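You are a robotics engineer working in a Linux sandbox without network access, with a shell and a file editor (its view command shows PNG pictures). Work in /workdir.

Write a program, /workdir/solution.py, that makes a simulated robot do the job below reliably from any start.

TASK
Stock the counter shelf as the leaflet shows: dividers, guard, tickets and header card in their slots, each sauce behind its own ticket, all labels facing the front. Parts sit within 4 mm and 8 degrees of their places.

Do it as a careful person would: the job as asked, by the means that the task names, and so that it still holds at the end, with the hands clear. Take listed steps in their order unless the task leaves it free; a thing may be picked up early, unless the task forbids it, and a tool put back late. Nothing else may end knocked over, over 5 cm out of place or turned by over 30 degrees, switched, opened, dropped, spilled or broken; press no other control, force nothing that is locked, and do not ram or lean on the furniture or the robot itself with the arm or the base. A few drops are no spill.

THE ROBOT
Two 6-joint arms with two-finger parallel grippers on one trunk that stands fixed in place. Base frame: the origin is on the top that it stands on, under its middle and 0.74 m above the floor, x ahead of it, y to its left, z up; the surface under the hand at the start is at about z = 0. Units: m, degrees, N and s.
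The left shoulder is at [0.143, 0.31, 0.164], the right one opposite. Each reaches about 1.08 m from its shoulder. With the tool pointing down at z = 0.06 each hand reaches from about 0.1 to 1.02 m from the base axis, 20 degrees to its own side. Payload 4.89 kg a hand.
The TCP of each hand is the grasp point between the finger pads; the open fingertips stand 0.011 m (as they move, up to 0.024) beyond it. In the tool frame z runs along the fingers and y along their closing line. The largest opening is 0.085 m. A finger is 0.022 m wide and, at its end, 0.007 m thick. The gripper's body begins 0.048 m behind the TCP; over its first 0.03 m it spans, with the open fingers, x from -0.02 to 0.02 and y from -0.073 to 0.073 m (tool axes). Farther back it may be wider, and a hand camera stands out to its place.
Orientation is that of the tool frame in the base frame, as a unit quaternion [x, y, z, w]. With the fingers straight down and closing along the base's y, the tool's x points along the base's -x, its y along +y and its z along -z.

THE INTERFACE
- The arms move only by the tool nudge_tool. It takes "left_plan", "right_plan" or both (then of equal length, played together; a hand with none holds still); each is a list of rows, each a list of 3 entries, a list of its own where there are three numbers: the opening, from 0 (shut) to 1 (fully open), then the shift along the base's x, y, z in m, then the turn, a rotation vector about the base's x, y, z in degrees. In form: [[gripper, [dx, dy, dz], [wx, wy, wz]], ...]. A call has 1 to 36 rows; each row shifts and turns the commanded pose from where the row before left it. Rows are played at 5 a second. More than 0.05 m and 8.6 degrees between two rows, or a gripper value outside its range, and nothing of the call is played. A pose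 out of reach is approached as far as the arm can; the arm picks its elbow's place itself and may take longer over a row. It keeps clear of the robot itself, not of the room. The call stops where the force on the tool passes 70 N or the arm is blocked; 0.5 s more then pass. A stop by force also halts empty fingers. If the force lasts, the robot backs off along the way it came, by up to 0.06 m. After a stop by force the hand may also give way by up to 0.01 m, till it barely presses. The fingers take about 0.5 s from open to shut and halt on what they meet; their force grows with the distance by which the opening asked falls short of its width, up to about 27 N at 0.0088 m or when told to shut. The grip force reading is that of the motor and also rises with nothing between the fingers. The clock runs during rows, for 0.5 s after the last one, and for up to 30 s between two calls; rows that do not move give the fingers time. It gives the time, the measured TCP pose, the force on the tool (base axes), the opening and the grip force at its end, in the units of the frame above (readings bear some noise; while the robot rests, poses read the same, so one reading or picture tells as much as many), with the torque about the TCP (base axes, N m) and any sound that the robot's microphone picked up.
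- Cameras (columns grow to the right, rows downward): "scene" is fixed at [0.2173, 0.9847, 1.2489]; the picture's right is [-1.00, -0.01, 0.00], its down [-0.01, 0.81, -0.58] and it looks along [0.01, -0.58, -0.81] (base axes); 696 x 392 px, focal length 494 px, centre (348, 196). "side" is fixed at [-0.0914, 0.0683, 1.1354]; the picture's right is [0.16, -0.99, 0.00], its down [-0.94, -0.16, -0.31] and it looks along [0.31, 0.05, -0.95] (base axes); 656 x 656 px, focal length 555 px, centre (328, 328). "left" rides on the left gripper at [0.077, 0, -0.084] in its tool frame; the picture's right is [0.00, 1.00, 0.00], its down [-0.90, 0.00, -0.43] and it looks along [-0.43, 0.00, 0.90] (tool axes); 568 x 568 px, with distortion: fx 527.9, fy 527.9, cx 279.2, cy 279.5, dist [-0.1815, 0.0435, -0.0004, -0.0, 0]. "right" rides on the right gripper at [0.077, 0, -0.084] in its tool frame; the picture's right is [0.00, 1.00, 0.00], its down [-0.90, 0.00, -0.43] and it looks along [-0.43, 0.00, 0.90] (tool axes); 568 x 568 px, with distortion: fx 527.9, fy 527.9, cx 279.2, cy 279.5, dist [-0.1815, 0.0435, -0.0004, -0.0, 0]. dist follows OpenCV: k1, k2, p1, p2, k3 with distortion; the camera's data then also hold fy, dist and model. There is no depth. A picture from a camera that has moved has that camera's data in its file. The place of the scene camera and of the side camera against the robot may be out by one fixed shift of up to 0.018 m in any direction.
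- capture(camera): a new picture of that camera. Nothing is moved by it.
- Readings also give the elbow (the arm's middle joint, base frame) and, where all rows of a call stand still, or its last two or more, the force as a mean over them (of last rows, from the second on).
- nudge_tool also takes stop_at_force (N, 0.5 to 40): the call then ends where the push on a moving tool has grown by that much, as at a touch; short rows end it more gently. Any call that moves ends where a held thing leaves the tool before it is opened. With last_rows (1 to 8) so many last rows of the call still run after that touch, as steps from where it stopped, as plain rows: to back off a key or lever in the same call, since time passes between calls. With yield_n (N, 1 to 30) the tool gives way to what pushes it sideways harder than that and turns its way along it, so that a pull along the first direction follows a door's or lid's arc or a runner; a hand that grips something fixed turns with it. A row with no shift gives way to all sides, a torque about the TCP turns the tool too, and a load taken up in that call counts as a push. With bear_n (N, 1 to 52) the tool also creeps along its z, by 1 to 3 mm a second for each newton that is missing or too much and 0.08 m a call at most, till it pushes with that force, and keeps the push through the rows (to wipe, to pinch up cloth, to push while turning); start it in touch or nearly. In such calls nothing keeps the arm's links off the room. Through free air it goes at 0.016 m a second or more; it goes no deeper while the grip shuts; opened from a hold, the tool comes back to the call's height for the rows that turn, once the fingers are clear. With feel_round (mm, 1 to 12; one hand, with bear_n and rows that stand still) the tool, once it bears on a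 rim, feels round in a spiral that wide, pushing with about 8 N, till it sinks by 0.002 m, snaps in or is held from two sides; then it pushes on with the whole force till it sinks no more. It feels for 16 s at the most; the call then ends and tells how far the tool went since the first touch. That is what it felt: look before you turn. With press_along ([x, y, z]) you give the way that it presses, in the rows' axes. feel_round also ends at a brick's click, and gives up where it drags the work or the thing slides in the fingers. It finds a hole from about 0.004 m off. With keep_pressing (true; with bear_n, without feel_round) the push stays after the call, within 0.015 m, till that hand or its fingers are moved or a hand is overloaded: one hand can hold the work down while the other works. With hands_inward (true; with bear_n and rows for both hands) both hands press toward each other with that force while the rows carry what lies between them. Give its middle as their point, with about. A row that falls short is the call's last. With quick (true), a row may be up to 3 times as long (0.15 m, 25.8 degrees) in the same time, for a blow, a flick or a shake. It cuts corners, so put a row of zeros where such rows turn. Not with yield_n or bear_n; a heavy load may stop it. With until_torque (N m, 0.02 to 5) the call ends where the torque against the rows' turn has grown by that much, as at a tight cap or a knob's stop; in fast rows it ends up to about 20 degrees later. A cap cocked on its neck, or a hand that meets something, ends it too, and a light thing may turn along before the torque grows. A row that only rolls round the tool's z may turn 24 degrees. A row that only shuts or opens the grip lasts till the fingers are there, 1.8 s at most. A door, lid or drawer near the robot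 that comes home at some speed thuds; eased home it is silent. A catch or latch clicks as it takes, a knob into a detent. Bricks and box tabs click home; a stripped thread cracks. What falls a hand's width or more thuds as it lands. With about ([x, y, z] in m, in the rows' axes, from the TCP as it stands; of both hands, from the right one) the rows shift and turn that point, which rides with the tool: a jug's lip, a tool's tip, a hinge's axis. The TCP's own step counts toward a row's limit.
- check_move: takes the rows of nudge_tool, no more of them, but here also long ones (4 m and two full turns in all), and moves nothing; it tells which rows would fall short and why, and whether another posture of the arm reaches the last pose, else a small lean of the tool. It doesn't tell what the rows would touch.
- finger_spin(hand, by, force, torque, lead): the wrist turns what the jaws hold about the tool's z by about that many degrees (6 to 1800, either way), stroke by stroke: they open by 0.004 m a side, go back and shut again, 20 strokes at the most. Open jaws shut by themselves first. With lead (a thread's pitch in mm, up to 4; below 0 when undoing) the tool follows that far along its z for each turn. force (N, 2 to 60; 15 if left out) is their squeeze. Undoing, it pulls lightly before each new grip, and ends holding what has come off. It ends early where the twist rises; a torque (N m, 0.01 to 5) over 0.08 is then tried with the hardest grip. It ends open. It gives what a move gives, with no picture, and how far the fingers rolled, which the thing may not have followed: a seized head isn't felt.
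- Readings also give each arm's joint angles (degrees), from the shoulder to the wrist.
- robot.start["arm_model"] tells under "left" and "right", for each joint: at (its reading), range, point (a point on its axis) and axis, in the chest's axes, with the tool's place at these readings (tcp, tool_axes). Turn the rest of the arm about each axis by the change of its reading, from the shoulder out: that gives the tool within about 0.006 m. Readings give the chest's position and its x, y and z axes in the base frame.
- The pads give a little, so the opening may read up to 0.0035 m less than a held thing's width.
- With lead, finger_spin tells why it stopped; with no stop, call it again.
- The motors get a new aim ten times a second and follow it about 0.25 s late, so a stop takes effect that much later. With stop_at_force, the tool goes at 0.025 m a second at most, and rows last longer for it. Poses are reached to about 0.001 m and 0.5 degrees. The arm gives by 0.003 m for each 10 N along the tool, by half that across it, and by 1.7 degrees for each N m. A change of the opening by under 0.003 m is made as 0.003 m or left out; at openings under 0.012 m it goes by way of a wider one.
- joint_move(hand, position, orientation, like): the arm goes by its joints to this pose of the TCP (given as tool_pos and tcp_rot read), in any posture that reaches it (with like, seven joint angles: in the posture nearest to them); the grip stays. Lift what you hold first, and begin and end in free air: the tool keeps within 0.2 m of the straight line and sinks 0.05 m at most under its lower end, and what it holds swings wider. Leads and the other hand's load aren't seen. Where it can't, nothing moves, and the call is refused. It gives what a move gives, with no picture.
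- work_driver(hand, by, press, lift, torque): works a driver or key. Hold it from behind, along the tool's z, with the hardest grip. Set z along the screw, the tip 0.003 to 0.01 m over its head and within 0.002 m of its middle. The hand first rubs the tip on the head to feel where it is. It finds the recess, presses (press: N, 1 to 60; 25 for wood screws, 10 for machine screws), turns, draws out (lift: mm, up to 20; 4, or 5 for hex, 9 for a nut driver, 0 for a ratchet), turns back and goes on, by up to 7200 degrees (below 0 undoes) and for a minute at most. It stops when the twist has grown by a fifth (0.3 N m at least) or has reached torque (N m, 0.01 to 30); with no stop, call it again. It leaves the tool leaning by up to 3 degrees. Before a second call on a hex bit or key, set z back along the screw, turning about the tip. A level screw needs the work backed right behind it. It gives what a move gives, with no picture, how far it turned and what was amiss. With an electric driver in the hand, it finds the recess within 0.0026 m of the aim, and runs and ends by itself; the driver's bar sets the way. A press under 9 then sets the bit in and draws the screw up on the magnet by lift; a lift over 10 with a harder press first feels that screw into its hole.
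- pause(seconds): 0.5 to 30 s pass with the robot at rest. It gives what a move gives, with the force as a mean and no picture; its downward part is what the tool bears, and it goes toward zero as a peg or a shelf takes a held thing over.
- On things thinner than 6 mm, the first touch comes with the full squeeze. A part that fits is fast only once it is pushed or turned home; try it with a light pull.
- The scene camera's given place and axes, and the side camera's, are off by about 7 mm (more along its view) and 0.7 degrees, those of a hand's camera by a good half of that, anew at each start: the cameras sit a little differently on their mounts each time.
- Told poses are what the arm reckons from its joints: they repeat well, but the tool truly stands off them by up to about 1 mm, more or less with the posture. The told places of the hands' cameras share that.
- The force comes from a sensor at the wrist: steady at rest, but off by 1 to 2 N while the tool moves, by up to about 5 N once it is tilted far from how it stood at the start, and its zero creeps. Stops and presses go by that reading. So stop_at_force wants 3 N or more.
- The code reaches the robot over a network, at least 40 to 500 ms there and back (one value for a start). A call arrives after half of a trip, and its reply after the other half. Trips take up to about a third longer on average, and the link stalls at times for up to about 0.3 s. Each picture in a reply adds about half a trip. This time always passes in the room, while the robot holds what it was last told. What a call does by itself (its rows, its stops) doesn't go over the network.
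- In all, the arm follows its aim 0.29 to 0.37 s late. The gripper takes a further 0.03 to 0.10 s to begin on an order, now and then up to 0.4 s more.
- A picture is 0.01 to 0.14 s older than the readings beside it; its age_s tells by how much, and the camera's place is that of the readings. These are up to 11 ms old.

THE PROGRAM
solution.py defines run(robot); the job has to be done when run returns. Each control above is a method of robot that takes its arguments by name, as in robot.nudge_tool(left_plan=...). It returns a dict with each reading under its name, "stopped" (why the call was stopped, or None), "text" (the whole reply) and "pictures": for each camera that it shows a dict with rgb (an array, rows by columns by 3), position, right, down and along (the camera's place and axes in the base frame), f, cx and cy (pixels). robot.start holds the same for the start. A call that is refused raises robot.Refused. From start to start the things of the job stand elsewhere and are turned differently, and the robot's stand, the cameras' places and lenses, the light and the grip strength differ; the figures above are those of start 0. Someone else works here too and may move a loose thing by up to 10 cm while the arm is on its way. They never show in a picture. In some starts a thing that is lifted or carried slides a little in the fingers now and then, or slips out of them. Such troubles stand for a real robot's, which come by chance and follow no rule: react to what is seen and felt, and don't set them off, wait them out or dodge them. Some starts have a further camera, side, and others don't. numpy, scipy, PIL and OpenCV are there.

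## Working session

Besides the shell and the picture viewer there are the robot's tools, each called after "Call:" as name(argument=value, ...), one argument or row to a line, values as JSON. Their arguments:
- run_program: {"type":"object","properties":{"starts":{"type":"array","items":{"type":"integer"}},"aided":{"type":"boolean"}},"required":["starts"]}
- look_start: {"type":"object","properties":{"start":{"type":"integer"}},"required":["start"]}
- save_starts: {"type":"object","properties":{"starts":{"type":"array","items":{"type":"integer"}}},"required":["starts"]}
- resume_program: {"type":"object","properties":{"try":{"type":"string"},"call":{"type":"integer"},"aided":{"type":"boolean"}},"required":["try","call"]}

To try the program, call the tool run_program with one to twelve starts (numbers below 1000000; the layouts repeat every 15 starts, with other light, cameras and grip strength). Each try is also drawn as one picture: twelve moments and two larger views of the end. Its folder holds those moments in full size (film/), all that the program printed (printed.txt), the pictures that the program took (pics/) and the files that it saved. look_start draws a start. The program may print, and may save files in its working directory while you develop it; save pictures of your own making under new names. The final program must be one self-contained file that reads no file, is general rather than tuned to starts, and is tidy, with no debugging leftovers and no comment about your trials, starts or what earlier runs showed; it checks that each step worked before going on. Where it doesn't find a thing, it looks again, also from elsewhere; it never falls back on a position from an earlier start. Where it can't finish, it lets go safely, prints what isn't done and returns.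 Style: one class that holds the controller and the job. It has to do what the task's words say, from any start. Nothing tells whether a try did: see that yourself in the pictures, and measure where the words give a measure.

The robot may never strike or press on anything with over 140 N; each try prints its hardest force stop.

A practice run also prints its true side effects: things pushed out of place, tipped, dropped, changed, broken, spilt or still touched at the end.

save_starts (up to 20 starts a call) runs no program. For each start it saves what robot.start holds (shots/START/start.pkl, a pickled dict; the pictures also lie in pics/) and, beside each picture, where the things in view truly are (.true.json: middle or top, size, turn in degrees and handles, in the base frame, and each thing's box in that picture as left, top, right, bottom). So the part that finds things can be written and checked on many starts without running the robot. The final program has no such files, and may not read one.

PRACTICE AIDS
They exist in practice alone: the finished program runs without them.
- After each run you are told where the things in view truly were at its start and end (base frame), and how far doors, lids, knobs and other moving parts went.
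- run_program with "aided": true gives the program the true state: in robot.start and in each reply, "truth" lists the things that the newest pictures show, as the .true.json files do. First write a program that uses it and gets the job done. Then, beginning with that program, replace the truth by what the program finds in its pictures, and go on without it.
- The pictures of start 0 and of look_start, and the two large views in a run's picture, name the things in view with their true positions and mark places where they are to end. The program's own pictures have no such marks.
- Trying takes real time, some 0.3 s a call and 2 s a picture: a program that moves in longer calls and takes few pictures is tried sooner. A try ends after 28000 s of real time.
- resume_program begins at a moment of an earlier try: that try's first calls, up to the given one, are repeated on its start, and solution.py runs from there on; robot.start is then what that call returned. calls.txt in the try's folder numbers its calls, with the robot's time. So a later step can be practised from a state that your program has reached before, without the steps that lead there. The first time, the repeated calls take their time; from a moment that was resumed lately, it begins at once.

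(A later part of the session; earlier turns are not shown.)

```bash
cd /workdir; sed -n 266,282p src/30_things.py; cat src/45_labels.py src/60_class.py src/62_plan.py src/63_move.py
```

```text
            costs.append(abs(tilt) / 5 + 25 * abs(offset) / length)
    else:
        for yaw, tilt in product(range(0, 360, 10), (-30, -20, -10, 0, 10, 20, 30, 45)):
            middle = shift(z=height - GRIP_DEPTH[kind])
            grasps.append(middle @ turn(z=yaw) @ turn(y=tilt) @ DOWN @ shift(z=11 - tip_depth(width)))
            costs.append(abs(tilt) / 5)
    return np.array(grasps), np.array(costs)


def squared(grasp):
    """A grasp as it is once the pads have closed: the thing upright between them and in their middle."""
    across = unit(grasp[:3, 1] * [abs(grasp[0, 1]) > 0.05, 1, 0])
    along = unit(grasp[:3, 2] - dot(grasp[:3, 2], across) * across)
    square = np.eye(4)
    square[:3] = np.c_[np.cross(across, along), across, along, grasp[:3, 3] - dot(grasp[:3, 3], across) * across]
    return square

# ---------------------------------------------------------------- reading labels, tickets and the leaflet

TURNS = np.arange(0, 360, 2.0)


def ring_blur(sigma):
    weights = np.exp(-0.5 * (wrap(TURNS[:, None] - TURNS) / sigma) ** 2)
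    return (weights / weights.sum(0)).astype(np.float32)


@lru_cache(maxsize=None)
def label_sketch(kind):
    """Heights on a label, and its lightness (logarithm) by turn of the jar, height and angle."""
    heights = np.arange(LABELS[kind][0][2] + 2, LABELS[kind][0][3] - 1.5, 1.5)
    sketch = np.zeros((len(heights), len(TURNS)), np.float32)
    for begin, end, foot, top, lightness in LABELS[kind]:
        sketch[np.ix_((heights > foot) & (heights < top), (TURNS - begin) % 360 <= end - begin)] = lightness
    sketch = np.log(cv2.GaussianBlur(sketch @ ring_blur(2.5), (1, 0), 0.01, sigmaY=1.0) + 20)
    return heights, np.array([np.roll(sketch, k, 1) for k in range(len(TURNS))])


def label_scores(view, jar, others):
    """How much speaks, in a view, for each further turn of a jar about its axis."""
    heights, sketches = label_sketch(jar.kind)
    out = np.c_[np.sin(np.radians(TURNS)), -np.cos(np.radians(TURNS)), 0 * TURNS]
    points = apply(jar.pose, size_of(jar.kind)[0] / 2 * out + heights[:, None, None] * UP)
    way = apply(invert(jar.pose), eye_of(view)[:3, 3]) - apply(invert(jar.pose), points)
    weight = np.clip(4 * (dot(unit(way), out) - 0.12), 0, 1) * np.clip(3 * dot(unit(way[..., :2]), out[:, :2]) - 0.6, 0, 1)
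    weight[weight > 0] *= in_sight(view, points[weight > 0], [o for o in others if o is not jar], 1.0)
    weight = (weight * np.minimum(350 / np.linalg.norm(way, axis=-1), 1.3) ** 2).astype(np.float32)

    def mean(values, sigma):
        return (values * weight) @ ring_blur(sigma) / (weight @ ring_blur(sigma) + 1e-6)

    seen = np.log(mean(200 * pick(view.smooth, project(view, points)) @ np.float32([0.3, 0.59, 0.11]) / view.white, 2.5) + 12)
    seen, drawn = np.clip(seen - mean(seen, 22), -0.7, 0.7), 0.8 * (sketches - mean(sketches, 22))
    return (weight * (2 * seen - drawn) * drawn).sum((1, 2))


def best_turn(scores):
    """The turn that most speaks for, and its lead over any turn well apart from it."""
    best = scores.argmax()
    left, middle, right = scores[np.arange(best - 1, best + 2) % len(scores)]
    angle = TURNS[best] + (right - left) / max(2 * middle - left - right, 1e-6)
    return wrap(angle), middle - scores[np.abs(wrap(TURNS - angle)) > 25].max()


def colour_at(views, thing, points, others):
    """The middling colour (logarithms, against white) at points of a thing, or None where few of them show."""
    points = apply(thing.pose, points)
    seen = [pick(view.smooth, project(view, points[in_sight(view, points, [o for o in others if o is not thing])])) / view.white
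            for view in views]
    seen = np.concatenate([np.zeros((0, 3))] + seen)
    return np.log(np.median(seen, 0) + 0.04) if len(seen) > len(points) / 3 else None


def ticket_misfits(views, ticket, others):
    """How badly the colours of a ticket's band and picture suit each sauce, or None where they don't show."""
    def patch(xs, zs):
        return colour_at(fronts, ticket, [(x, -0.8, z) for x in xs for z in zs], others)

    fronts = [view for view in views if unit(apply(invert(ticket.pose), eye_of(view)[:3, 3]))[1] < -0.3]
    ground, band, picture = (patch(range(-14, 25, 2), range(15, 27)), patch(range(-24, 25, 2), range(31, 38)),
                             patch((-23, -22, -21), (15, 16, 17)))
    if ground is None or band is None or picture is None:
        return None
    return {sauce: np.sum((np.r_[band - ground, 0.5 * (picture - ground)] - colours) ** 2)
            for sauce, colours in TICKET_COLOURS.items()}


def best_sharing(misfits, sauces):
    """The sauces, one for each of some rows of misfits, that suit best, and their lead over the next best choice."""
    costs = sorted((sum(row[sauce] for row, sauce in zip(misfits, order)), order) for order in permutations(sauces, len(misfits)))
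    return costs[0][1], costs[1][0] - costs[0][0] if len(costs) > 1 else np.inf
# ---------------------------------------------------------------- the controller and the job

# Room in mm: what a thing in its slot seems to lack, what a hand needs at a grasp, and what it wants on the way.
SEATED, TIGHT, ROOMY = -3.0, 1.5, 22.0
# How far above its rim a thing is held while it is looked at.
HOVER = 14


def require(holds, trouble):
    if not holds:
        raise RuntimeError(trouble)


class Stocker:
    def __init__(self, robot):
        self.robot = robot
        self.reply = robot.start
        self.aim = {hand: self.tool(hand) for hand in HANDS}
        self.grip = dict.fromkeys(HANDS, FULL_OPENING)
        self.mount = {hand: np.zeros(6) for hand in HANDS}
        self.load = dict.fromkeys(HANDS)
        self.last_way = dict.fromkeys(HANDS)
        self.things = []
        self.fixture = {}
        self.places = places_for(SAUCES)

    @property
    def shelf(self):
        return self.fixture.get('shelf')

    # ---- readings

    def tool(self, hand):
        pose = shift(*1000 * np.array(self.reply[hand + '_tool_pos']))
        pose[:3, :3] = Rotation.from_quat(self.reply[hand + '_tcp_rot']).as_matrix()
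        return pose

    def joints(self, hand):
        return np.delete(self.reply[hand + '_joint angles'], 2)

    def opening(self, hand):
        return 1000 * self.reply[hand + '_opening']

    def force(self, hand):
        return np.array(self.reply[hand + '_contact_force'])
    # ---- planning

    def room(self, hand, joints, opening, load=None, skip=(), idle=None, high=False):
        """The least room, in mm, that an arm has in each of some postures (n, 6). load is a thing
        and its grasp, skip are things to ignore, idle is the other arm's posture; with high, it
        counts as little room to be lower than the tallest loose thing."""
        room = (TIGHT + 4 * np.minimum(joints - JOINT_LOW, JOINT_HIGH - joints)).min(1)
        valid = room > 0
        room[~valid] = -100
        if not valid.any():
            return room
        joints, other = joints[valid], OTHER[hand]
        idle = self.joints(other) if idle is None else idle
        tool, held = hand_spheres(round(opening)), np.zeros((0, 4))
        if load:
            held, skip = carry(invert(load[1]), thing_spheres(load[0].kind)), (*skip, load[0])
        spheres = np.concatenate([arm_spheres(hand, joints), carry(skeleton(hand, joints)[3], np.r_[tool, held])], 1)
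        centres, radii = spheres[..., :3], spheres[..., 3]
        gaps = np.minimum(centres[..., 2] - radii, 160)
        if high:
            gaps = np.minimum(gaps, np.maximum(gaps - 115, 3 + gaps / 40))
        if self.shelf:
            gaps = np.minimum(gaps, box_distance(apply(invert(self.shelf.pose), centres), BEYOND) - radii)
        gaps = np.minimum(gaps, 40)
        gaps[:, :13] = 40
        for thing in self.things:
            if not any(thing is skipped for skipped in skip):
                middle, extent = bounds_of(thing.kind)
                off = centres - apply(thing.pose, middle)
                near = dot(off, off) < (extent + radii + gaps) ** 2
                near[:, :3] = False
                gaps[near] = np.minimum(gaps[near], distance_to(thing, centres[near]) - radii[near])
        gaps[:, 3] *= 8
        gaps[:, 4:33] -= 3
        hanging = skeleton(other, idle)[3]
        fixed = arm_capsules(other, idle) + [(hanging[:3, 3], apply(hanging, [20, 0, -90]), 75)]
        fixed = MAST + fixed[:3] + [(a, b, radius + 12) for a, b, radius in fixed[3:]]
        own = [(a[:, None], b[:, None], radius) for a, b, radius in arm_capsules(hand, joints)]
        for first, (a, b, radius) in [(4, c) for c in fixed] + [(21, c) for c in own[:4]] + [(30, own[4])]:
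            apart = segment_distance(centres[:, first:], np.array(a, float), np.array(b, float)) - radius
            apart[:, 33 + len(tool) - first:] += 18 if radius == FOOT else -6
            gaps[:, first:] = np.minimum(gaps[:, first:], 2 * (apart - radii[:, first:]) - 4)
        room[valid] = np.minimum(room[valid], gaps.min(1))
        return room

    def way_up(self, hand, pose, **setting):
        """Postures straight up from a pose, as far as it takes to have room."""
        joints = joints_for(hand, np.array([shift(z=z) @ pose for z in range(0, 260, 12)]))
        room = self.room(hand, joints, high=True, **setting)
        bare = self.room(hand, joints, **{**setting, 'load': None, 'skip': setting['load'][:1]}) if setting['load'] else room
        blocked = (bare < min(bare[0], TIGHT) - 1) | (room < min(room[0], SEATED))
        count = np.argmax(np.r_[False, blocked[1:], True])
        return joints[:np.argmax(np.minimum(room[:count], ROOMY) - 0.02 * np.arange(count)) + 1]

    def detours(self, hand, a, b, **setting):
        """Lists of corner postures from one posture to another: ever higher ones, then ones to the side."""
        for share in (0, 0.12, 0.25, 0.5, 1):
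            yield a, raised(a, share), raised(b, share), b
        for share in (0.5, 1):
            top = raised(raised(a, share), share)
            yield a, top, np.r_[b[0], top[1:]], raised(b, share), b
        random = np.random.default_rng(0)
        aside = random.normal(size=(150, 6)) * [35, 15, 25, 20, 15, 30]
        aside[:, 3] += aside[:, 1] + aside[:, 2]
        aside[:, 3:5] *= [[1, 0]] if setting['load'] else 1
        corners = a + random.uniform(size=(150, 1)) * (b - a) + aside
        corners = corners[self.room(hand, corners, high=True, **setting) > ROOMY]
        for corner in sorted(corners, key=lambda c: np.abs(c - a)[:3].max() + np.abs(c - b)[:3].max())[:24]:
            yield a, corner, b

    def crossings(self, hand, a, b, **setting):
        """Ways of postures from one to another: the detours that have room, then the least cramped."""
        ends = self.room(hand, np.array([a, b]), high=True, **setting)
        if ends[1] < 0 or ends[0] < (0 if setting['load'] else SEATED):
            return
        cramped = []
        for corners in self.detours(hand, a, b, **setting):
            joints = np.concatenate([joint_line(*pair) for pair in zip(corners, corners[1:])])
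            room = self.room(hand, joints, high=True, **setting)
            gone = np.cumsum(np.abs(np.diff(np.r_[[a], joints], axis=0))[:, :3].max(1))
            lack = (np.minimum(np.minimum(ends[0] + gone, ends[1] + gone[-1] - gone) - 1, ROOMY - 4) - room).max()
            if room.min() > min(ends[0] - 1, TIGHT):
                if lack < 2:
                    yield joints
                elif lack < 14:
                    cramped.append((lack + len(joints) / 20, joints))
        yield from (joints for _, joints in sorted(cramped, key=lambda way: way[0]))

    def routes(self, hand, start, goal, **setting):
        """Ways of postures from one pose to another: straight up, across with room, straight down."""
        up, down = self.way_up(hand, start, **setting), self.way_up(hand, goal, **setting)[::-1]
        return (np.concatenate([up, across, down[1:]]) for across in self.crossings(hand, up[-1], down[0], **setting))

    def parking(self, hand):
        """The upright posture that is turned as far out of the way as the things round the foot allow."""
        swing = joint_line(np.r_[self.joints(hand)[0], PARKED[1:]], PARKED)
        housing = arm_spheres(hand, swing)[:, 3]
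        gaps = np.min([distance_to(thing, housing[:, :3]) - housing[:, 3] for thing in self.things], 0)
        free = np.argmax(np.r_[gaps < min(gaps[0], 1), True])
        return swing[max(free - 1 - 4 * (free < len(swing)), 0)]

    def grasp_room(self, hand, thing, pose, grasps):
        """The room that a hand has with each grasp of a thing at a pose, and just above it."""
        setting = dict(opening=opening_for(thing.kind), skip=(thing,), idle=self.parking(OTHER[hand]))
        room = self.room(hand, joints_for(hand, pose @ grasps), **setting)
        fits = room > TIGHT
        above = self.room(hand, joints_for(hand, shift(z=50) @ pose @ grasps[fits]), **setting)
        room[fits] = np.minimum(room[fits], above)
        return room

    def plan_carry(self, thing, goal):
        """The best hand and grasp to take a thing to a pose, or None. After a failed try, others get their turn."""
        grasps, costs = grasps_of(thing.kind)
        random = np.random.default_rng(thing.tries)
        options = []
        for hand in HANDS:
            room = self.grasp_room(hand, thing, goal, grasps)
            fits = room > TIGHT
            room[fits] = np.minimum(room[fits], self.grasp_room(hand, thing, thing.pose, grasps[fits]))
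            fits = np.flatnonzero(room > TIGHT)
            cost = costs[fits] + 30 / room[fits] + np.linalg.norm((thing.pose[:3, 3] - SHOULDER[hand])[:2]) / 200
            cost += thing.tries * (random.uniform(size=len(fits)) + random.uniform())
            options += [(cost[k], hand, grasps[fits[k]]) for k in np.argsort(cost)[:8]]
        for _, hand, grasp in sorted(options, key=lambda option: option[0]):
            setting = dict(opening=opening_for(thing.kind), idle=self.parking(OTHER[hand]))
            way = next(self.routes(hand, thing.pose @ grasp, goal @ grasp, load=(thing, grasp), **setting), None)
            if way is not None and self.room(hand, way, load=(thing, grasp), **setting).min() > SEATED and next(
                    self.routes(hand, self.aim[hand], thing.pose @ grasp, load=None, skip=(thing,), **setting), None) is not None:
                return SimpleNamespace(thing=thing, hand=hand, grasp=grasp, goal=goal)
        return None
    # ---- moving

    def rows(self, hand, poses):
        steps = [step_between(a, b) for a, b in zip([self.aim[hand], *poses], poses)]
        return [[self.grip[hand] / FULL_OPENING, (move / 1000).round(7).tolist(), spin.round(5).tolist()] for move, spin in steps]

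    def play(self, hand, poses, rest=2, **options):
        """Lead a hand through poses, one a row. Tells whether it came through without a stop."""
        rows = self.rows(hand, [*poses] + [poses[-1]] * rest)
        self.aim[hand] = poses[-1]
        for first in range(0, len(rows), 36):
            self.reply = self.robot.nudge_tool(**{hand + '_plan': rows[first:first + 36]}, **options)
            stopped = self.reply['stopped'] or 'out of reach' in self.reply['text']
            if stopped:
                self.aim[hand] = self.tool(hand)
            if self.load[hand]:
                thing, grasp = self.load[hand]
                thing.pose = self.tool(hand) @ invert(grasp)
                if 'left the tool' in self.reply['text'] or not self.holds(hand, thing):
                    self.load[hand] = None
                    raise RuntimeError(f'the {thing.name} has slipped out of the fingers')
            if stopped:
                return False
        return True

    def follow(self, hand, ways):
        """Go along the first of some ways of postures that the robot accepts. Tells whether the hand arrived."""
        for joints in islice(ways, 5):
            poses = paced(hand, joints)
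            few = poses[np.linspace(len(poses) - 1, 0, min(len(poses), 36), endpoint=len(poses) <= 36)[::-1].round().astype(int)]
            if 'short' not in self.robot.check_move(**{hand + '_plan': self.rows(hand, few)})['text']:
                self.last_way[hand] = joints
                free = self.play(hand, poses)
                move, spin = step_between(self.tool(hand), poses[-1])
                if free and np.linalg.norm(move) < 4 and np.linalg.norm(spin) < 2:
                    return True
                self.aim[hand] = self.tool(hand)
                break
        return False

    def posture(self, hand):
        joints = joints_for(hand, self.aim[hand])
        return joints if np.isfinite(joints).all() else self.joints(hand)

    def setting(self, hand):
        return dict(opening=max(self.grip[hand], self.opening(hand)), load=self.load[hand])

    def travel(self, hand, pose):
        return self.follow(hand, self.routes(hand, self.aim[hand], pose, **self.setting(hand)))

    def creep(self, hand, pose, force=5, step=5.0):
        """Go straight to a pose, but stop at a touch. Tells whether the way was free."""
        return self.play(hand, line(self.aim[hand], pose, step, 2), stop_at_force=force)

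    def approach(self, hand, pose):
        """Come down to a pose in short steps, each making up for the play in the joints that the last one showed."""
        move, spin = np.zeros(3), np.zeros(3)
        for height in (9, 6, 4, 2, 0):
            wanted = shift(z=height) @ pose
            aim = turn(*spin) @ wanted
            aim[:3, 3] = wanted[:3, 3] + move
            if not self.creep(hand, aim, 4):
                return False
            short = step_between(self.tool(hand), wanted)
            move, spin = move + short[0] * [1, 1, 0], spin + short[1]
        return True

    def rise(self, hand):
        """Go straight up until the hand is clear of everything."""
        way = self.way_up(hand, self.aim[hand], **self.setting(hand))
        if len(way) > 1:
            self.creep(hand, skeleton(hand, way[-1])[3], 12)

    def set_grip(self, hand, opening):
        if self.grip[hand] != opening:
            self.grip[hand] = opening
            self.play(hand, [self.aim[hand]], rest=4)

    def park(self, hand):
        """Bring an arm out of the way; where no way leads there, it first goes back the way it came."""
        goal, back, setting = self.parking(hand), self.last_way[hand], self.setting(hand)
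        for _ in range(2):
            up = self.way_up(hand, self.aim[hand], **setting)
            if np.abs(up[0] - goal).max() < 3 or self.follow(
                    hand, (np.r_[up, across] for across in self.crossings(hand, up[-1], goal, **setting))):
                return
            if back is not None and np.abs(back[-1] - up[0]).max() < 3 and self.room(hand, back, **setting).min() > SEATED:
                self.follow(hand, [back[::-1]])
        raise RuntimeError(f'the {hand} arm cannot get out of the way')
```

```bash
cd /workdir; cat src/64_look.py src/65_survey.py
```

```text
    # ---- looking

    def picture(self, hand):
        shot = self.robot.capture(camera=hand)['pictures'][hand]
        camera = np.eye(4)
        camera[:3] = np.c_[shot['right'], shot['down'], shot['along'], 1000 * np.array(shot['position'])]
        view = SimpleNamespace(rgb=shot['rgb'], smooth=cv2.GaussianBlur(shot['rgb'].astype(np.float32), (0, 0), 0.7),
                               tool=self.tool(hand), camera=camera, mount=self.mount[hand], lens=shot['dist'],
                               focal=shot['f'], centre=np.array([shot['cx'], shot['cy']]))
        spheres = []
        for arm in HANDS:
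            links, fingers = arm_spheres(arm, self.joints(arm)) * [1, 1, 1, 0.92], hand_spheres(round(self.opening(arm)))
            if arm == hand:
                links, fingers = links[:21], fingers[fingers[:, 0] < 40]
            spheres += [links, carry(self.tool(arm), fingers + [0, 0, 0, 2.5 if view.mount.any() else 5])]
        view.open = open_pixels(view, np.concatenate(spheres))
        view.white = np.percentile(view.smooth[view.open > 0].mean(1), 85)
        return view

    def glance(self, hand, target):
        """Turn the wrist alone until its camera faces a point, and take a picture."""
        now = self.posture(hand)
        wrists = np.array(list(product(range(0, 141, 5), range(30, 151, 5), range(-165, 166, 15))))
        joints = np.c_[np.tile(now[:3], (len(wrists), 1)), wrists]
        poses = skeleton(hand, joints)[3]
        eyes = poses @ CAMERA @ turn(y=6)
        astray = unit(target - eyes[:, :3, 3]) - eyes[:, :3, 2]
        cost = 100 * dot(astray, astray) + poses[:, 2, 1] ** 2 + (1 + poses[:, 2, 2]) ** 2 + ((wrists[:, 2] - now[5]) / 500) ** 2
        for goal in joints[np.argsort(cost)[:40]]:
            way = np.r_[[now], joint_line(now, goal)]
            room = self.room(hand, way, **self.setting(hand))
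            if room.min() >= min(room[0], ROOMY / 2) and self.follow(hand, [way]):
                break
        return self.picture(hand)

    def blocked(self, hand, joints, target, skip):
        """For which postures something stands between the hand's camera and a point."""
        eyes = (skeleton(hand, joints)[3] @ CAMERA)[:, :3, 3]
        hidden = np.zeros(len(eyes), bool)
        for links in (arm_spheres(hand, joints)[:, :21], arm_spheres(OTHER[hand], self.joints(OTHER[hand]))):
            hidden |= (segment_distance(links[..., :3], eyes[:, None], target) < links[..., 3] + 15).any(1)
        for thing in self.things:
            if thing is not skip:
                back = invert(thing.pose)
                hidden |= hides(thing.kind, apply(back, eyes), apply(back, target))
        return hidden

    def face(self, hand, target, distance, yaws, slant=CAMERA_SLANT, subject=None, idle=None):
        """Bring a camera to face a point from about this distance and slant, along one of some yaws; tells whether
        it did. The subject does not count as hiding the point; idle is a posture that the other arm needs next."""
        self.rise(hand)
        self.set_grip(hand, FULL_OPENING)
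        wishes = np.array(list(product(range(-180, 180, 15), (-20, -10, 0, 10), (1, 1.25, 1.6))), float)
        wishes[:, 0] += yaws[0]
        poses = np.array([gaze(target, yaw, slant + more, distance * times) for yaw, more, times in wishes])
        joints = joints_for(hand, poses)
        room = self.room(hand, joints, high=True, **self.setting(hand))
        if idle is not None:
            room = np.minimum(room, self.room(hand, joints, idle=idle, **self.setting(hand)))
        fits = room > ROOMY / 2
        wishes, poses, joints = wishes[fits], poses[fits], joints[fits]
        cost = np.abs(wishes[:, 1]) / 12 + 4 * wishes[:, 2] + np.abs(joints - self.posture(hand)).max(1, initial=0) / 150
        cost += 5 * self.blocked(hand, joints, target, subject) + np.abs(wrap(wishes[:, :1] - yaws)).min(1) / 25
        for _ in range(min(len(cost), 8)):
            pose = poses[cost.argmin()]
            if self.travel(hand, pose):
                return True
            cost += 5 * (np.linalg.norm(poses[:, :3, 3] - pose[:3, 3], axis=1) < 90)
        return False

    def look_round(self, thing, point, distance, yaws, slant=CAMERA_SLANT, far_hand=False):
        """Pictures of a point of a thing along each of some yaws of the thing, by the nearer hand or the other."""
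        target = apply(thing.pose, point)
        hand = 'left' if (target[1] > 0) != far_hand else 'right'
        self.park(OTHER[hand])
        return [self.picture(hand) for yaw in yaws if self.face(hand, target, distance, [yaw_of(thing.pose) + yaw], slant, thing)]

    def refit(self, views, thing, spread, reach=8, pivot=(0, 0, 0)):
        """Fit a thing to views; gives the share of its edges that match, or 0 where too few show."""
        (count, match), = fit(views, [thing], self.things, spread, reach, pivot) if views else [(0, 0)]
        return match if count > 10 else 0.0

    def shelf_picture(self, hand):
        """A picture, with its camera and tool shifted so that the shelf shows where it is known to be."""
        view, known = self.picture(hand), self.shelf.pose
        match = self.refit([view], self.shelf, [2, 2, 2, 0.1, 0.1, 0.4], 12, (0, 0, 60))
        error, self.shelf.pose = known @ invert(self.shelf.pose), known
        if match > 0.3:
            view.camera, view.tool = error @ view.camera, error @ view.tool
        return view

    def calibrate(self, hand):
        """Learn how a hand's camera sits, from the shelf as it shows from all round."""
        self.park(OTHER[hand])
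        heading = yaw_of(self.shelf.pose)
        posts = (0, 340, 135), (60, 215, 75), (0, 300, 0), (-60, 215, -75), (0, 340, -135)
        views = [self.picture(hand) for y, distance, yaw in posts
                 if self.face(hand, apply(self.shelf.pose, [-15, y, 60]), distance, [heading + yaw], subject=self.shelf)]
        require(len(views) > 2, 'too few views of the shelf')
        for reach in (12, 0):
            (_, match), = fit(views, [self.shelf], self.things, [3, 3, 0.2, 0.02, 0.02, 0.5], reach, calibrate=True)
        require(match > 0.5, 'cannot make out the shelf')
    # ---- taking stock of the counter

    def riders(self, fixture):
        return [thing for thing in self.things if stands_on(fixture, thing)]

    def move_with_riders(self, fixture, pose):
        move = pose @ invert(fixture.pose)
        for thing in self.riders(fixture) + [fixture]:
            thing.pose = move @ thing.pose

    def find_fixture(self, kind, views):
        parts, yaws, least = SOUGHT[kind]
        others = [fixture for fixture in self.fixture.values() if fixture.kind != kind]
        scores = plan_scores(without(views, others), parts, yaws)
        for score, pose in plan_peaks(scores, yaws, 4, 60):
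            thing = new_thing(kind, pose @ parts[0][1])
            if kind == 'shelf':
                for mount in self.mount.values():
                    mount[:] = 0
                (count, match), = fit(views, [thing], [], [4, 4, 0.3, 0, 0, 1], 12, calibrate=True)
            else:
                (count, match), = fit(views, [thing], others, [8, 8, 0, 0, 0, 2], 16)
            if score > 0.8 * scores.max() and count > 300 and match > least:
                return thing
        return None

    def find_jars(self, views, kind, count, middle, radius):
        """Up to so many upright jars of a kind within a radius of a point, at its level."""
        found = []
        for score, pose in jar_peaks(views, kind, count + 2, middle, radius):
            jar = new_thing(kind, pose)
            if middle[2] < 10:
                jar.pose[2, 3] = 4 * stands_on(self.fixture['tray'], jar)
            if score > 0.05 and all(distance_to(other, pose[:3, 3] + 20 * UP) > 12 for other in self.things if other.kind in JARS):
                found.append((score, self.refit(views, jar, [5, 5, 0, 0, 0, 0], 10), jar))
        return [jar for score, match, jar in sorted(found, key=lambda one: -one[0] * one[1]) if match > 0.42][:count]

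    def find_sauces(self, views):
        """Find anew the sauces that are not on the shelf yet, on the tray or near it. Tells whether all are there."""
        self.things = [thing for thing in self.things if thing.kind not in JARS or stands_on(self.shelf, thing)]
        views = without(views, [self.shelf, self.fixture['leaflet']])
        for kind in SAUCES:
            for radius in (150, 300):
                if self.missing(kind):
                    self.things += self.find_jars(views, kind, self.missing(kind), apply(self.fixture['tray'].pose, 4 * UP), radius)
        return not any(map(self.missing, SAUCES))

    def missing(self, name):
        return len(self.places[name]) - sum(thing.name == name for thing in self.things)

    def survey(self):
        """Find everything from high above. The shoulders keep still until it is known what stands round them."""
        def rise(lean, elbow):
            for hand in HANDS:
                now = self.posture(hand)
                self.follow(hand, [np.r_[[now], joint_line(now, np.r_[now[0], lean, elbow, lean + elbow, 90, now[5]])]])

        def seek(what, finder):
            for lean, elbow, x in ((-4, 50, 400), (-20, 85, 200), (5, 45, 600), (None, None, None)):
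                found = finder()
                if found:
                    return found
                require(x, f'cannot find the {what}')
                rise(lean, elbow)
                views.extend(self.glance(hand, np.array([x, y, 40])) for hand in HANDS for y in (-350, 0, 350))

        rise(*HIGH)
        views = [self.glance(hand, np.array([x, SIDE[hand] * y, 40])) for hand in HANDS
                 for x, y in ((290, 400), (290, 130), (290, -140), (290, -420), (560, -330))]
        for kind in FIXTURES:
            self.fixture[kind] = seek(kind, lambda: self.find_fixture(kind, views))
            self.things.append(self.fixture[kind])
        self.things += [new_thing(kind, self.fixture['rack'].pose @ pose) for kind, pose in SOUGHT['rack'][0][1:]]
        seek('sauces', lambda: self.find_sauces(views))

    def read_leaflet(self):
        """Learn from the leaflet's view from above which sauce belongs in which lane."""
        leaflet = self.fixture['leaflet']
        for distance, yaw, far_hand in ((260, 90, False), (340, 120, False), (340, 60, True)):
            views = self.look_round(leaflet, [135, 0, 75], distance, [yaw], 45, far_hand)
            self.refit(views, leaflet, [6, 1, 2, 0.5, 0, 1.5], 25)
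            colours = [colour_at(views, leaflet, [(x + a, y, z + b) for x, y, z in lane for a, b in product((-4, 0, 4), repeat=2)],
                                 self.things) for lane in LEAFLET_LANES]
            if all(colour is not None for colour in colours):
                lanes, lead = best_sharing([{sauce: -sauce_likeness(sauce, colour) for sauce in SAUCES} for colour in colours], SAUCES)
                if lead > 0.8:
                    self.places = places_for(lanes)
                    return
        raise RuntimeError('cannot read the leaflet')

    def review(self, kind, yaws):
        """Close pictures from round the rack or the tray, by which it is found anew."""
        fixture = self.fixture[kind]
        for distance, far_hand in ((330, False), (480, False), (400, True), (330, False)):
            views = self.look_round(fixture, bounds_of(kind)[0] + 25 * UP, distance, yaws, 28, far_hand)
            found = views and self.find_fixture(kind, views)
            if found:
                moved = np.linalg.norm((found.pose - fixture.pose)[:3, 3])
                self.move_with_riders(fixture, found.pose)
                if moved < 30:
                    return views
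        raise RuntimeError(f'cannot find the {kind} again')

    def review_rack(self):
        """Measure the rack and the plates in it."""
        views, rack = self.review('rack', (-90, 0, 90, 180)), self.fixture['rack']
        plates = [thing for thing in self.riders(rack) if thing.kind in PLATES]
        return [plate for plate in plates if self.refit(views, plate, [3, 1, 0.3, 1, 0, 1]) < 0.5]

    def read_tickets(self):
        """Tell by their colours which sauce each ticket is for."""
        tickets, views = [thing for thing in self.things if thing.kind == 'ticket'], []
        middle = apply(invert(self.fixture['rack'].pose), np.mean([ticket.pose[:3, 3] for ticket in tickets], 0)) + 25 * UP
        for yaw, far_hand in ((0, False), (0, True), (35, False), (-35, False), (-35, True)):
            views += self.look_round(self.fixture['rack'], middle, 250, [yaw], 45, far_hand)
            for ticket in tickets:
                self.refit(views[-1:], ticket, [1.5, 0.5, 0.5, 0.5, 0, 0.5])
            misfits = [ticket_misfits(views, ticket, self.things) for ticket in tickets]
            if all(misfits):
                sauces, lead = best_sharing(misfits, SAUCES)
                if lead > 0.03:
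                    for ticket, sauce in zip(tickets, sauces):
                        ticket.name = sauce + ' ticket'
                    return
        raise RuntimeError('cannot read the tickets')

    def read_label(self, jar, views):
        """Turn a jar, as it is known, to where its label shows. Gives how sure that is."""
        angle, lead = best_turn(sum(label_scores(view, jar, self.things) for view in views))
        jar.pose = jar.pose @ turn(z=angle)
        return lead

    def review_tray(self):
        """Find the sauces on the tray and which way their labels face."""
        views = self.review('tray', (-135, -45, 45, 135))
        if not self.find_sauces(views):
            views += self.look_round(self.fixture['tray'], 40 * UP, 480, (-90, 0, 90, 180))
            self.find_sauces(views)
        jars = [thing for thing in self.things if thing.kind in JARS and not stands_on(self.shelf, thing)]
        for jar in jars:
            self.refit(views, jar, [3, 3, 0, 0, 0, 0])
        if min([self.read_label(jar, views) for jar in jars], default=9) < 4:
            views += self.look_round(self.fixture['tray'], 40 * UP, 300, (-90, 0, 90, 180), 40)
            for jar in jars:
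                self.read_label(jar, views)
```

```bash
cd /workdir; cat src/70_carry.py src/80_job.py src/90_run.py; cat dev/hooks.py dev/mock.py dev/offline.py dev/build.py
```

```text
    # ---- taking and placing one thing

    def holds(self, hand, thing):
        return abs(self.opening(hand) - size_of(thing.kind)[1]) < (1.2 if thing.kind in PLATES else 5)

    def grip_on(self, hand, thing, grasp):
        """Come over a thing, check where it is, and shut the fingers on it."""
        self.park(OTHER[hand])
        self.rise(hand)
        self.set_grip(hand, opening_for(thing.kind))
        way = self.way_up(hand, thing.pose @ grasp, **self.setting(hand))
        require(self.travel(hand, skeleton(hand, way[:6][-1])[3]), f'no way to the {thing.name}')
        views, rack = [self.picture(hand)], self.fixture['rack']
        if thing is rack or stands_on(rack, thing):
            known = rack.pose
            require(self.refit(views, rack, [2, 2, 0, 0, 0, 0.5], 12) > 0.3, 'the rack is not where it was')
            seen, rack.pose = rack.pose, known
            self.move_with_riders(rack, seen)
        if thing is not rack:
            spread = [0.5, 1.5, 0.3, 1, 0, 1] if thing.kind in PLATES else [2.5, 2.5, 0.3, 0, 0, 0]
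            require(self.refit(views, thing, spread, 12) > 0.35, f'the {thing.name} is not where it was')
        require(self.creep(hand, shift(z=40) @ thing.pose @ grasp, 8) and self.creep(hand, thing.pose @ grasp, 6),
                f'the fingers meet something at the {thing.name}')
        self.set_grip(hand, 0)

    def take(self, hand, thing, grasp):
        self.grip_on(hand, thing, grasp)
        require(self.holds(hand, thing), f'the fingers miss the {thing.name}')
        thing.source = thing.pose, self.aim[hand]
        self.load[hand] = thing, squared(invert(thing.pose) @ self.tool(hand))
        require(self.creep(hand, shift(z=20) @ self.aim[hand], 15), f'the {thing.name} does not come free')

    def let_go(self, hand):
        thing, self.load[hand] = self.load[hand][0], None
        self.set_grip(hand, opening_for(thing.kind))

    def put_back(self, hand):
        """Stand the held thing where it was taken from; if no way leads there, on what is below it."""
        thing = self.load[hand][0]
        home, tool = thing.source
        above = self.travel(hand, shift(z=25) @ tool) and self.approach(hand, shift(z=14) @ tool)
        self.creep(hand, shift(z=-4) @ tool if above else shift(z=-thing.pose[2, 3]) @ self.aim[hand], 4, 2)
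        self.let_go(hand)
        if above:
            thing.pose = home

    def sight(self, hand):
        """Measure how the held thing sits in the fingers: from above, and from the side with the other hand's camera."""
        thing, grasp = self.load[hand]
        own, side = self.shelf_picture(hand), self.shelf_picture(OTHER[hand])
        if thing.kind in PLATES:
            thing.pose = own.tool @ shift(y=finger_offset(own)) @ invert(squared(grasp))
            match = self.refit([side], thing, [4, 0, 4, 0, 4, 0], 40, (grasp[0, 3], 0, size_of(thing.kind)[2]))
        else:
            thing.pose = own.tool @ invert(grasp)
            self.refit([own], thing, [2, 2, 4, 1.5, 1.5, 0], 40, (0, 0, grasp[2, 3]))
            match = self.refit([side], thing, [1, 1, 1, 1.5, 1.5, 0], 12, (0, 0, grasp[2, 3]))
            self.read_label(thing, [own, side])
        require(match > 0.3, f'cannot make out the {thing.name}')
        self.load[hand] = thing, invert(thing.pose) @ self.tool(hand)

    def height(self, hand, goal):
        """How far the held thing is above a pose."""
        return (self.load[hand][0].pose - goal)[2, 3]

    def push_home(self, hand, goal):
        """Lower the held thing till it bears, more firmly once it is in its slot. Tells whether it is down."""
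        slot = SLOT.get(self.load[hand][0].kind, 0)
        for _ in range(4):
            height = self.height(hand, goal)
            free = self.creep(hand, shift(z=-6 - height) @ self.aim[hand], 3 if height > slot - 3 else 8, 1.5)
            if free or self.height(hand, goal) > height - 0.5 or self.height(hand, goal) < 1.5:
                break
        return not free and self.height(hand, goal) < 3.5

    def seat_plate(self, hand, goal):
        """Slot a plate in, feeling for the slot if it meets the rim; a divider is then slid to the back wall."""
        plate, grasp = self.load[hand]
        entry = goal @ shift(x=-3) if plate.kind == 'divider' else goal
        if not self.approach(hand, shift(z=RIM[plate.kind] + 3) @ entry @ grasp):
            return False
        for feel in (True, True, False):
            if self.push_home(hand, goal):
                if plate.kind == 'divider':
                    self.creep(hand, shift(*9 * goal[:3, 0] + 0.5 * UP) @ self.aim[hand], 5, 1)
                return True
            if not feel or self.height(hand, goal) > SLOT[plate.kind] + 4:
                return False
            self.play(hand, [self.aim[hand]], rest=1, bear_n=6, feel_round=3, press_along=[0, 0, -1])
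            self.aim[hand] = self.tool(hand)

    def seat_ticket(self, hand, goal):
        """Find the pocket by leaning the ticket on its back, which stands higher than the pane in front."""
        back, grasp = goal[:3, 1], self.load[hand][1]
        if not (self.approach(hand, goal @ shift(0, -1.2, RIM['ticket'] + 3) @ grasp)
                and self.creep(hand, shift(z=SLOT['ticket'] + 1.7 - self.height(hand, goal)) @ self.aim[hand], 3, 1)):
            return False
        if self.creep(hand, shift(*4.5 * back) @ self.aim[hand], 3, 0.5):
            return False
        self.play(hand, [shift(*-0.7 * back) @ self.aim[hand]])
        return self.push_home(hand, goal)

    def seat_jar(self, hand, goal):
        jar, grasp = self.load[hand]
        astray = wrap(yaw_of(jar.pose) - yaw_of(goal))
        goal = goal @ turn(z=astray) if abs(astray) > 15 else goal
        return (self.creep(hand, shift(z=RIM[jar.kind] + 10) @ goal @ grasp) and self.approach(hand, shift(z=14) @ goal @ grasp)
                and self.push_home(hand, goal))

    def check_place(self, thing, views, goal):
        """Measure a thing that was let go at a pose, and note whether it is as it should be. Tells whether it shows."""
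        if thing.kind in PLATES:
            thing.pose = goal
            match = self.refit(views, thing, [2, 0.3, 2, 1, 1.5, 0.2], 15)
        else:
            thing.pose = stand(*thing.pose[:2, 3], yaw_of(thing.pose), goal[2, 3])
            match, stood = self.refit(views, thing, [2, 2, 0, 0, 0, 0], 15), thing.pose
            if self.read_label(thing, views) < 3:
                thing.pose = stood
        errors = [step_between(self.shelf.pose @ place, thing.pose) for place in self.places[thing.name]]
        thing.done = match > 0.5 and any(np.linalg.norm(move) < 3.2 and np.linalg.norm(spin) < 6 for move, spin in errors)
        return match > 0.5

    def deliver(self, plan):
        """Take a thing to its place while the other hand watches."""
        thing, hand, goal, watcher = plan.thing, plan.hand, plan.goal, OTHER[plan.hand]
        hover = shift(z=RIM[thing.kind] + HOVER) @ (goal @ shift(x=-7) if thing.kind == 'divider' else goal)
        seat = self.seat_jar if thing.kind in JARS else self.seat_ticket if thing.kind == 'ticket' else self.seat_plate
        self.take(hand, thing, plan.grasp)
        require(self.travel(hand, hover @ self.load[hand][1]), f'no way with the {thing.name}')
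        faces = [yaw_of(goal) + 90] + [yaw_of(goal) - 90] * (thing.kind in ('divider', 'guard', 'header'))
        require(self.face(watcher, thing.pose[:3, 3] + 15 * UP, 230 + 0.6 * size_of(thing.kind)[0], faces, 55, thing,
                          joints_for(hand, goal @ self.load[hand][1])), f'no view of the {thing.name}')
        for along in (0, 0.9, -0.9, 0, 1.8, -1.8, None):
            require(along is not None, f'the {thing.name} does not go into its place')
            self.sight(hand)
            if seat(hand, goal @ shift(x=along)):
                break
            self.creep(hand, shift(z=-self.height(hand, hover)) @ self.aim[hand], 15)
        self.let_go(hand)
        require(self.check_place(thing, [self.shelf_picture(watcher)], goal), f'the {thing.name} does not show in its place')
        self.park(watcher)
        self.rise(hand)
    # ---- the job

    def goals_for(self, thing):
        """The poses in which a thing may be put next: at the place where it stands, else at a free one."""
        def stands_at(other, pose):
            return np.linalg.norm((other.pose - pose)[:3, 3]) < 22

        places = [self.shelf.pose @ place for place in self.places[thing.name]]
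        free = [pose for pose in places if not any(stands_at(other, pose) for other in self.things if other is not thing)]
        return [pose for pose in free if stands_at(thing, pose)] or (free[:1] if thing.kind in JARS else free)

    def next_plan(self, things):
        """A plan for the first of some things that has one. A jar may first be stood in its place turned another way."""
        for angle in (0, 60, -60, 120, -120):
            for thing in things:
                for goal in self.goals_for(thing) if thing.kind in JARS or angle == 0 else ():
                    plan = self.plan_carry(thing, goal @ turn(z=angle))
                    if plan:
                        return plan
        return None

    def rack_moves(self):
        """Poses of the rack, the nearest first, that are clear of all else and not far from where it stood at first."""
        rack = self.fixture['rack']
        middle = bounds_of('rack')[0] * [1, 1, 0]
        outline = np.array([(x, y, 4) for x in np.linspace(-153, 153, 21) for y in np.linspace(-22, 217, 17)])
        feet = [(SHOULDER[hand][:2], FOOT - 10) for hand in HANDS] + [(np.zeros(2), 60)]
        others = [thing for thing in self.things if thing is not rack and not stands_on(rack, thing)]

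        def room(pose):
            points = apply(pose, outline)
            return min([distance_to(thing, points).min() for thing in others]
                       + [np.linalg.norm(points[:, :2] - foot, axis=1).min() - radius for foot, radius in feet])

        least = min(room(rack.pose), 6)
        for way, angle, heading in product((12, 20, 28, 36), (0, 8, -8), range(0, 360, 30)):
            pose = shift(*apply(turn(z=heading), [way, 0, 0])) @ rack.pose @ shift(*middle) @ turn(z=angle) @ shift(*-middle)
            if room(pose) >= least and np.linalg.norm(apply(pose - self.rack_home, [middle, 0 * middle]), axis=1).max() < 42:
                yield pose

    def slide_rack(self, plates):
        """Slide the rack a little, by the ribs of an emptied holder, to where a hand gets at these plates."""
        rack, (grasps, costs) = self.fixture['rack'], grasps_of('rack')
        start, best = rack.pose, None
        before = {hand: self.grasp_room(hand, rack, start, grasps) for hand in HANDS}
        for pose in list(self.rack_moves()):
            self.move_with_riders(rack, pose)
            rooms = [max(self.grasp_room(hand, plate, plate.pose, grasps_of(plate.kind)[0]).max() for hand in HANDS) for plate in plates]
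            gain = np.clip(np.array(rooms) - TIGHT, 0, 6) ** 0.5
            if gain.sum() > (best[0] + 0.1 if best else 0):
                for hand in HANDS:
                    room = np.minimum(before[hand], self.grasp_room(hand, rack, pose, grasps))
                    if room.max() > TIGHT:
                        best = gain.sum(), pose, hand, grasps[np.argmin(np.where(room > TIGHT, costs + 30 / room, np.inf))]
            self.move_with_riders(rack, start)
        require(best, f'no hand gets at the {plates[0].name}')
        _, pose, hand, grasp = best
        self.grip_on(hand, rack, grasp)
        self.creep(hand, pose @ invert(start) @ self.aim[hand], 20, 2)
        self.move_with_riders(rack, self.tool(hand) @ invert(grasp) if self.opening(hand) > 8 else rack.pose)
        self.move_with_riders(rack, stand(*rack.pose[:2, 3], yaw_of(rack.pose)))
        self.set_grip(hand, opening_for('rack'))
        self.review_rack()

    def withdraw(self):
        """Put down whatever is held and bring both arms out of the way."""
        for hand in sorted(HANDS, key=lambda hand: -self.tool(hand)[2, 3] + 1000 * bool(self.load[hand])):
            if self.load[hand]:
                self.put_back(hand)
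            if self.grip[hand] == 0:
                self.set_grip(hand, round(self.opening(hand)) + 12)
            self.rise(hand)
            self.park(hand)

    def recover(self, thing):
        """After a mishap with a thing, find out where it and its fellows are."""
        self.withdraw()
        if stands_on(self.shelf, thing):
            point = apply(invert(self.shelf.pose), thing.pose[:3, 3])
            views = self.look_round(self.shelf, point, 300, (-45, 0, 45), 45)
            if any(self.check_place(thing, views, goal) for goal in self.goals_for(thing)):
                return
        thing.pose = getattr(thing, 'source', [thing.pose])[0]
        if thing.kind in JARS:
            self.review_tray()
        else:
            lost = self.review_rack()
            require(not lost, f'cannot find the {thing.name}')

    def complete(self, names):
        """Put everything of these names in its place."""
        for _ in range(len(names) + 12):
            for name in names:
                require(not self.missing(name), f'cannot find the {name}')
            things = [thing for name in names for thing in self.things if thing.name == name and not thing.done]
            if not things:
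                return
            plan = self.next_plan([thing for thing in things if thing.tries < 5])
            try:
                if plan:
                    plan.thing.tries += 1
                    self.deliver(plan)
                    continue
            except RuntimeError as trouble:
                print(f'Trying again: {trouble}.')
                self.recover(plan.thing)
                continue
            plates = [thing for thing in things if stands_on(self.fixture['rack'], thing) and thing.tries < 5]
            require(plates, f'cannot get the {things[0].name} into its place')
            self.slide_rack(plates)
        raise RuntimeError('too many mishaps')

    def work(self):
        try:
            self.survey()
            self.rack_home = self.fixture['rack'].pose
            for hand in HANDS:
                self.calibrate(hand)
            self.read_leaflet()
            self.review_rack()
            self.read_tickets()
            for names in STEPS:
                if names[0] in JARS:
                    self.review_tray()
                self.complete(names)
        except RuntimeError as trouble:
            print(f'Giving up: {trouble}.')
        self.withdraw()
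        left = [name for name, places in self.places.items() if sum(t.name == name and t.done for t in self.things) < len(places)]
        print('Not done: ' + ', '.join(left) if left else 'The shelf is stocked.')
def run(robot):
    Stocker(robot).work()
import pickle
np.set_printoptions(precision=2,suppress=True,linewidth=170)
LOG=open('log.txt','w')
def log(*a): print(*a,file=LOG,flush=True)
def xyw(T): return np.r_[T[:3,3],yaw_of(T)].round(1)
_pic=Stocker.picture;NP=[0]
def picture(self,hand):
    v=_pic(self,hand);v.n=NP[0];NP[0]+=1
    d={k:x for k,x in vars(v).items() if k!='smooth'};d.update(hand=hand,reply={k:x for k,x in self.reply.items() if k not in('pictures','arm_model')},things=[(t.kind,t.pose) for t in self.things],load=self.load[hand] and (self.load[hand][0].kind,self.load[hand][1]))
    d['open']=np.packbits(d['open']);d['rgb']=cv2.imencode('.png',d['rgb'])[1]
    pickle.dump(d,open(f'v{v.n}.pkl','wb'));log('pic',v.n,hand,'t',self.reply['t']);return v
Stocker.picture=picture
_play=Stocker.play
def play(self,hand,poses,rest=2,**o):
    r=_play(self,hand,poses,rest,**o);m,w=step_between(poses[-1],self.tool(hand))
    log(f' play {hand[0]} n{len(poses)} t{self.reply["t"]:.0f}',poses[-1][:3,3].round(1),'err',m.round(1),w.round(2),'F',self.force(hand).round(1),'T',self.reply[hand+'_torque'],f'op {self.opening(hand):.1f}',o or '',(self.reply['stopped'] or '').replace('the force on the tool changed by as much as was asked','touch').split('; the commanded')[0],[l for l in self.reply['text'].split('\n') if 'sound' in l or 'short' in l] or '')
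    return r
Stocker.play=play
def true_of(S,t):
    c=apply(t.pose,[0,0,size_of(t.kind)[2]/2]);L=[x for x in S.reply.get('truth',[]) if t.kind in x['name'] and ('ticket' in x['name'])==(t.kind=='ticket')]
    if not L: return None
    x=min(L,key=lambda x:np.linalg.norm(1000*np.array(x['centre'])-c));return (c-1000*np.array(x['centre'])).round(1),round(wrap(yaw_of(t.pose)-x['yaw']),1),x['tilt']
# planning-only run of the whole job on a layout
import sys;sys.path.insert(0,'/workdir/dev')
from offline import *
class Fake:
    def check_move(s,**k):
        (n,r),=k.items();assert 1<=len(r)<=36;return {'text':'ok'}
class M(Stocker):
    worst=99;rowsn=0
    def play(s,hand,poses,rest=2,**o):
        s.rowsn+=len(poses)+rest+3
        for a,b in zip([s.aim[hand],*poses],poses):
            m,w=step_between(a,b);assert np.linalg.norm(m)<50 and np.linalg.norm(w)<8.6,(m,w)
        q=joints_for(hand,np.array(poses));assert np.isfinite(q).all()
        s.aim[hand]=poses[-1];put(s,hand,q[-1]);s.reply[hand+'_opening']=max(s.grip[hand],s.w.get(hand,0))/1000
        if s.load[hand]: s.load[hand][0].pose=poses[-1]@invert(s.load[hand][1])
        return True
    def grip_on(s,hand,t,g):
        Stocker.grip_on(s,hand,t,g);s.reply[hand+'_opening']=(12 if t.kind=='rack' else size_of(t.kind)[1])/1000
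    def holds(s,h,t): return True
    def picture(s,hand): s.rowsn+=3;return SimpleNamespace(tool=s.tool(hand),camera=s.tool(hand)@CAMERA)
    def refit(s,*a): return 1
    def sight(s,hand):
        e=(s.tool(OTHER[hand])@CAMERA);t=s.load[hand][0];d=apply(invert(t.pose),e[:3,3]);s.o+=f'({np.linalg.norm(d):.0f},{np.degrees(np.arccos(unit(d)[2])):.0f},{np.degrees(np.arctan2(d[0],abs(d[1]))):.0f}) '
    def seat_plate(s,hand,goal): return s.creep(hand,goal@s.load[hand][1])
    seat_ticket=seat_jar=seat_plate
    def read_label(s,*a): return 9
    def find_fixture(s,k,v): return s.fixture[k]
    def review_tray(s): s.o+=f'tray{len(s.review("tray",(-135,-45,45,135)))} '
    def deliver(s,p): s.o+=f'{p.thing.name[:3]}:{p.hand[0]}{180-tilt_of(p.grasp):.0f}';Stocker.deliver(s,p)
    def slide_rack(s,p):
        a=s.fixture['rack'].pose;Stocker.slide_rack(s,p);s.o+=f'SLIDE{(xyw(s.fixture["rack"].pose)-xyw(a))[[0,1,3]]} '
for n in map(int,sys.argv[1:]):
    S,job=world(n);S.__class__=M;S.w={};S.o=f'{n}: ';S.robot=Fake();t0=time.time()
    for t,k in zip(job[5:9],SAUCES): t.name=k+' ticket'
    S.rack_home=S.fixture['rack'].pose
    try:
        for h in HANDS:
            S.park(OTHER[h]);S.o+=str(sum(S.face(h,apply(S.shelf.pose,[-15,y,60]),d,[a],subject=S.shelf) for y,d,a in((0,340,135),(60,215,75),(0,300,0),(-60,215,-75),(0,340,-135))))
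        S.o+=' L%d '%len(S.look_round(S.fixture['leaflet'],[135,0,75],260,[90],45));S.o+='R%d '%len(S.review('rack',(-90,0,90,180)))
        for far in(0,1):
            for v in S.look_round(S.fixture['rack'],[-104,144,33],250,[0],45,bool(far)): S.o+=f'T{apply(invert(S.fixture["rack"].pose),v.camera[:3,3]).round()-[-104,144,0]} '
        for names in STEPS:
            if names[0] in JARS: S.review_tray()
            S.complete(names)
        S.withdraw()
    except RuntimeError as e: S.o+=f'!!{e}'
    print(S.o.replace('. ',' '),round(time.time()-t0),'s cpu',S.rowsn//5,'s',flush=True)
import sys;sys.path.insert(0,'/workdir/dev')
from common import *
setup(globals(),'[0-4]*.py','[6-8]*.py')
_P=places_for(SAUCES);DIVIDER_PLACES=_P['divider'];GUARD_PLACE=_P['guard'][0];HEADER_PLACE=_P['header'][0];TICKET_PLACES=[_P[k+' ticket'][0] for k in SAUCES];JAR_PLACES=[_P[k] for k in SAUCES]
def world(s):
    w=load(f'/workdir/dev/w{s}.pkl');S=Stocker(SimpleNamespace(start=dict(w['last'])));F=w['fix']
    if s==10: F['leaflet']=stand(550,-480,-90)@LEAFLET_LEAN
    S.things=[new_thing(k,p) for k,p in F.items()];S.fixture={t.kind:t for t in S.things};H=F['shelf'];job=[]
    pl=DIVIDER_PLACES+[GUARD_PLACE,HEADER_PLACE]+TICKET_PLACES
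    for (k,x,y,a,_),p in zip(HOLDERS,pl):
        t=new_thing(k,F['rack']@stand(x,y,a,8));t.place=H@p;job.append(t)
    J=[]
    for t in w['truth']:
        for k in SAUCES:
            if k in t['name'] and 'small' in t['name']: J.append(new_thing(k,stand(*1000*np.array(t['centre'][:2]),t['yaw'],4)))
    cells=[apply(F['tray'],[x,y,4]) for x in(-78,0,78) for y in(-78,0,78)];free=[c for c in cells if min(np.linalg.norm(c-j.pose[:3,3]) for j in J)>30]
    oy=[j for j in J if j.kind=='oyster'][0];c=min(free,key=lambda c:apply(invert(F['tray']),c)[1]);J.append(new_thing('oyster',stand(c[0],c[1],77*s,4)))
    for n,k in list(enumerate(SAUCES))[::-1]:
        for j,p in zip([j for j in J if j.kind==k],JAR_PLACES[n]): j.place=H@p;job.append(j)
    S.things+=job
    return S,job
def put(S,h,q):
    T=skeleton(h,q)[3];S.reply[h+'_joint angles']=np.insert(q,2,0);S.reply[h+'_tool_pos']=T[:3,3]/1000;S.reply[h+'_tcp_rot']=Rotation.from_matrix(T[:3,:3]).as_quat()
def from_view(run,n):
    v=view_at(run,n);S=Stocker(SimpleNamespace(start=dict(v.reply)));S.things=v.things;S.fixture={t.kind:t for t in v.things if t.kind in FIXTURES};return S,v
import sys,glob
parts=[open(f).read() for f in sorted(glob.glob('/workdir/src/*.py'))]
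out=parts[0]
for p in parts[1:]: out+=('\n' if p.startswith('    ') else '\n\n')+p
for f in sys.argv[1:]: out+='\n\n'+open(f).read()
open('/workdir/solution.py','w').write(out)
compile(out,'solution.py','exec')
```

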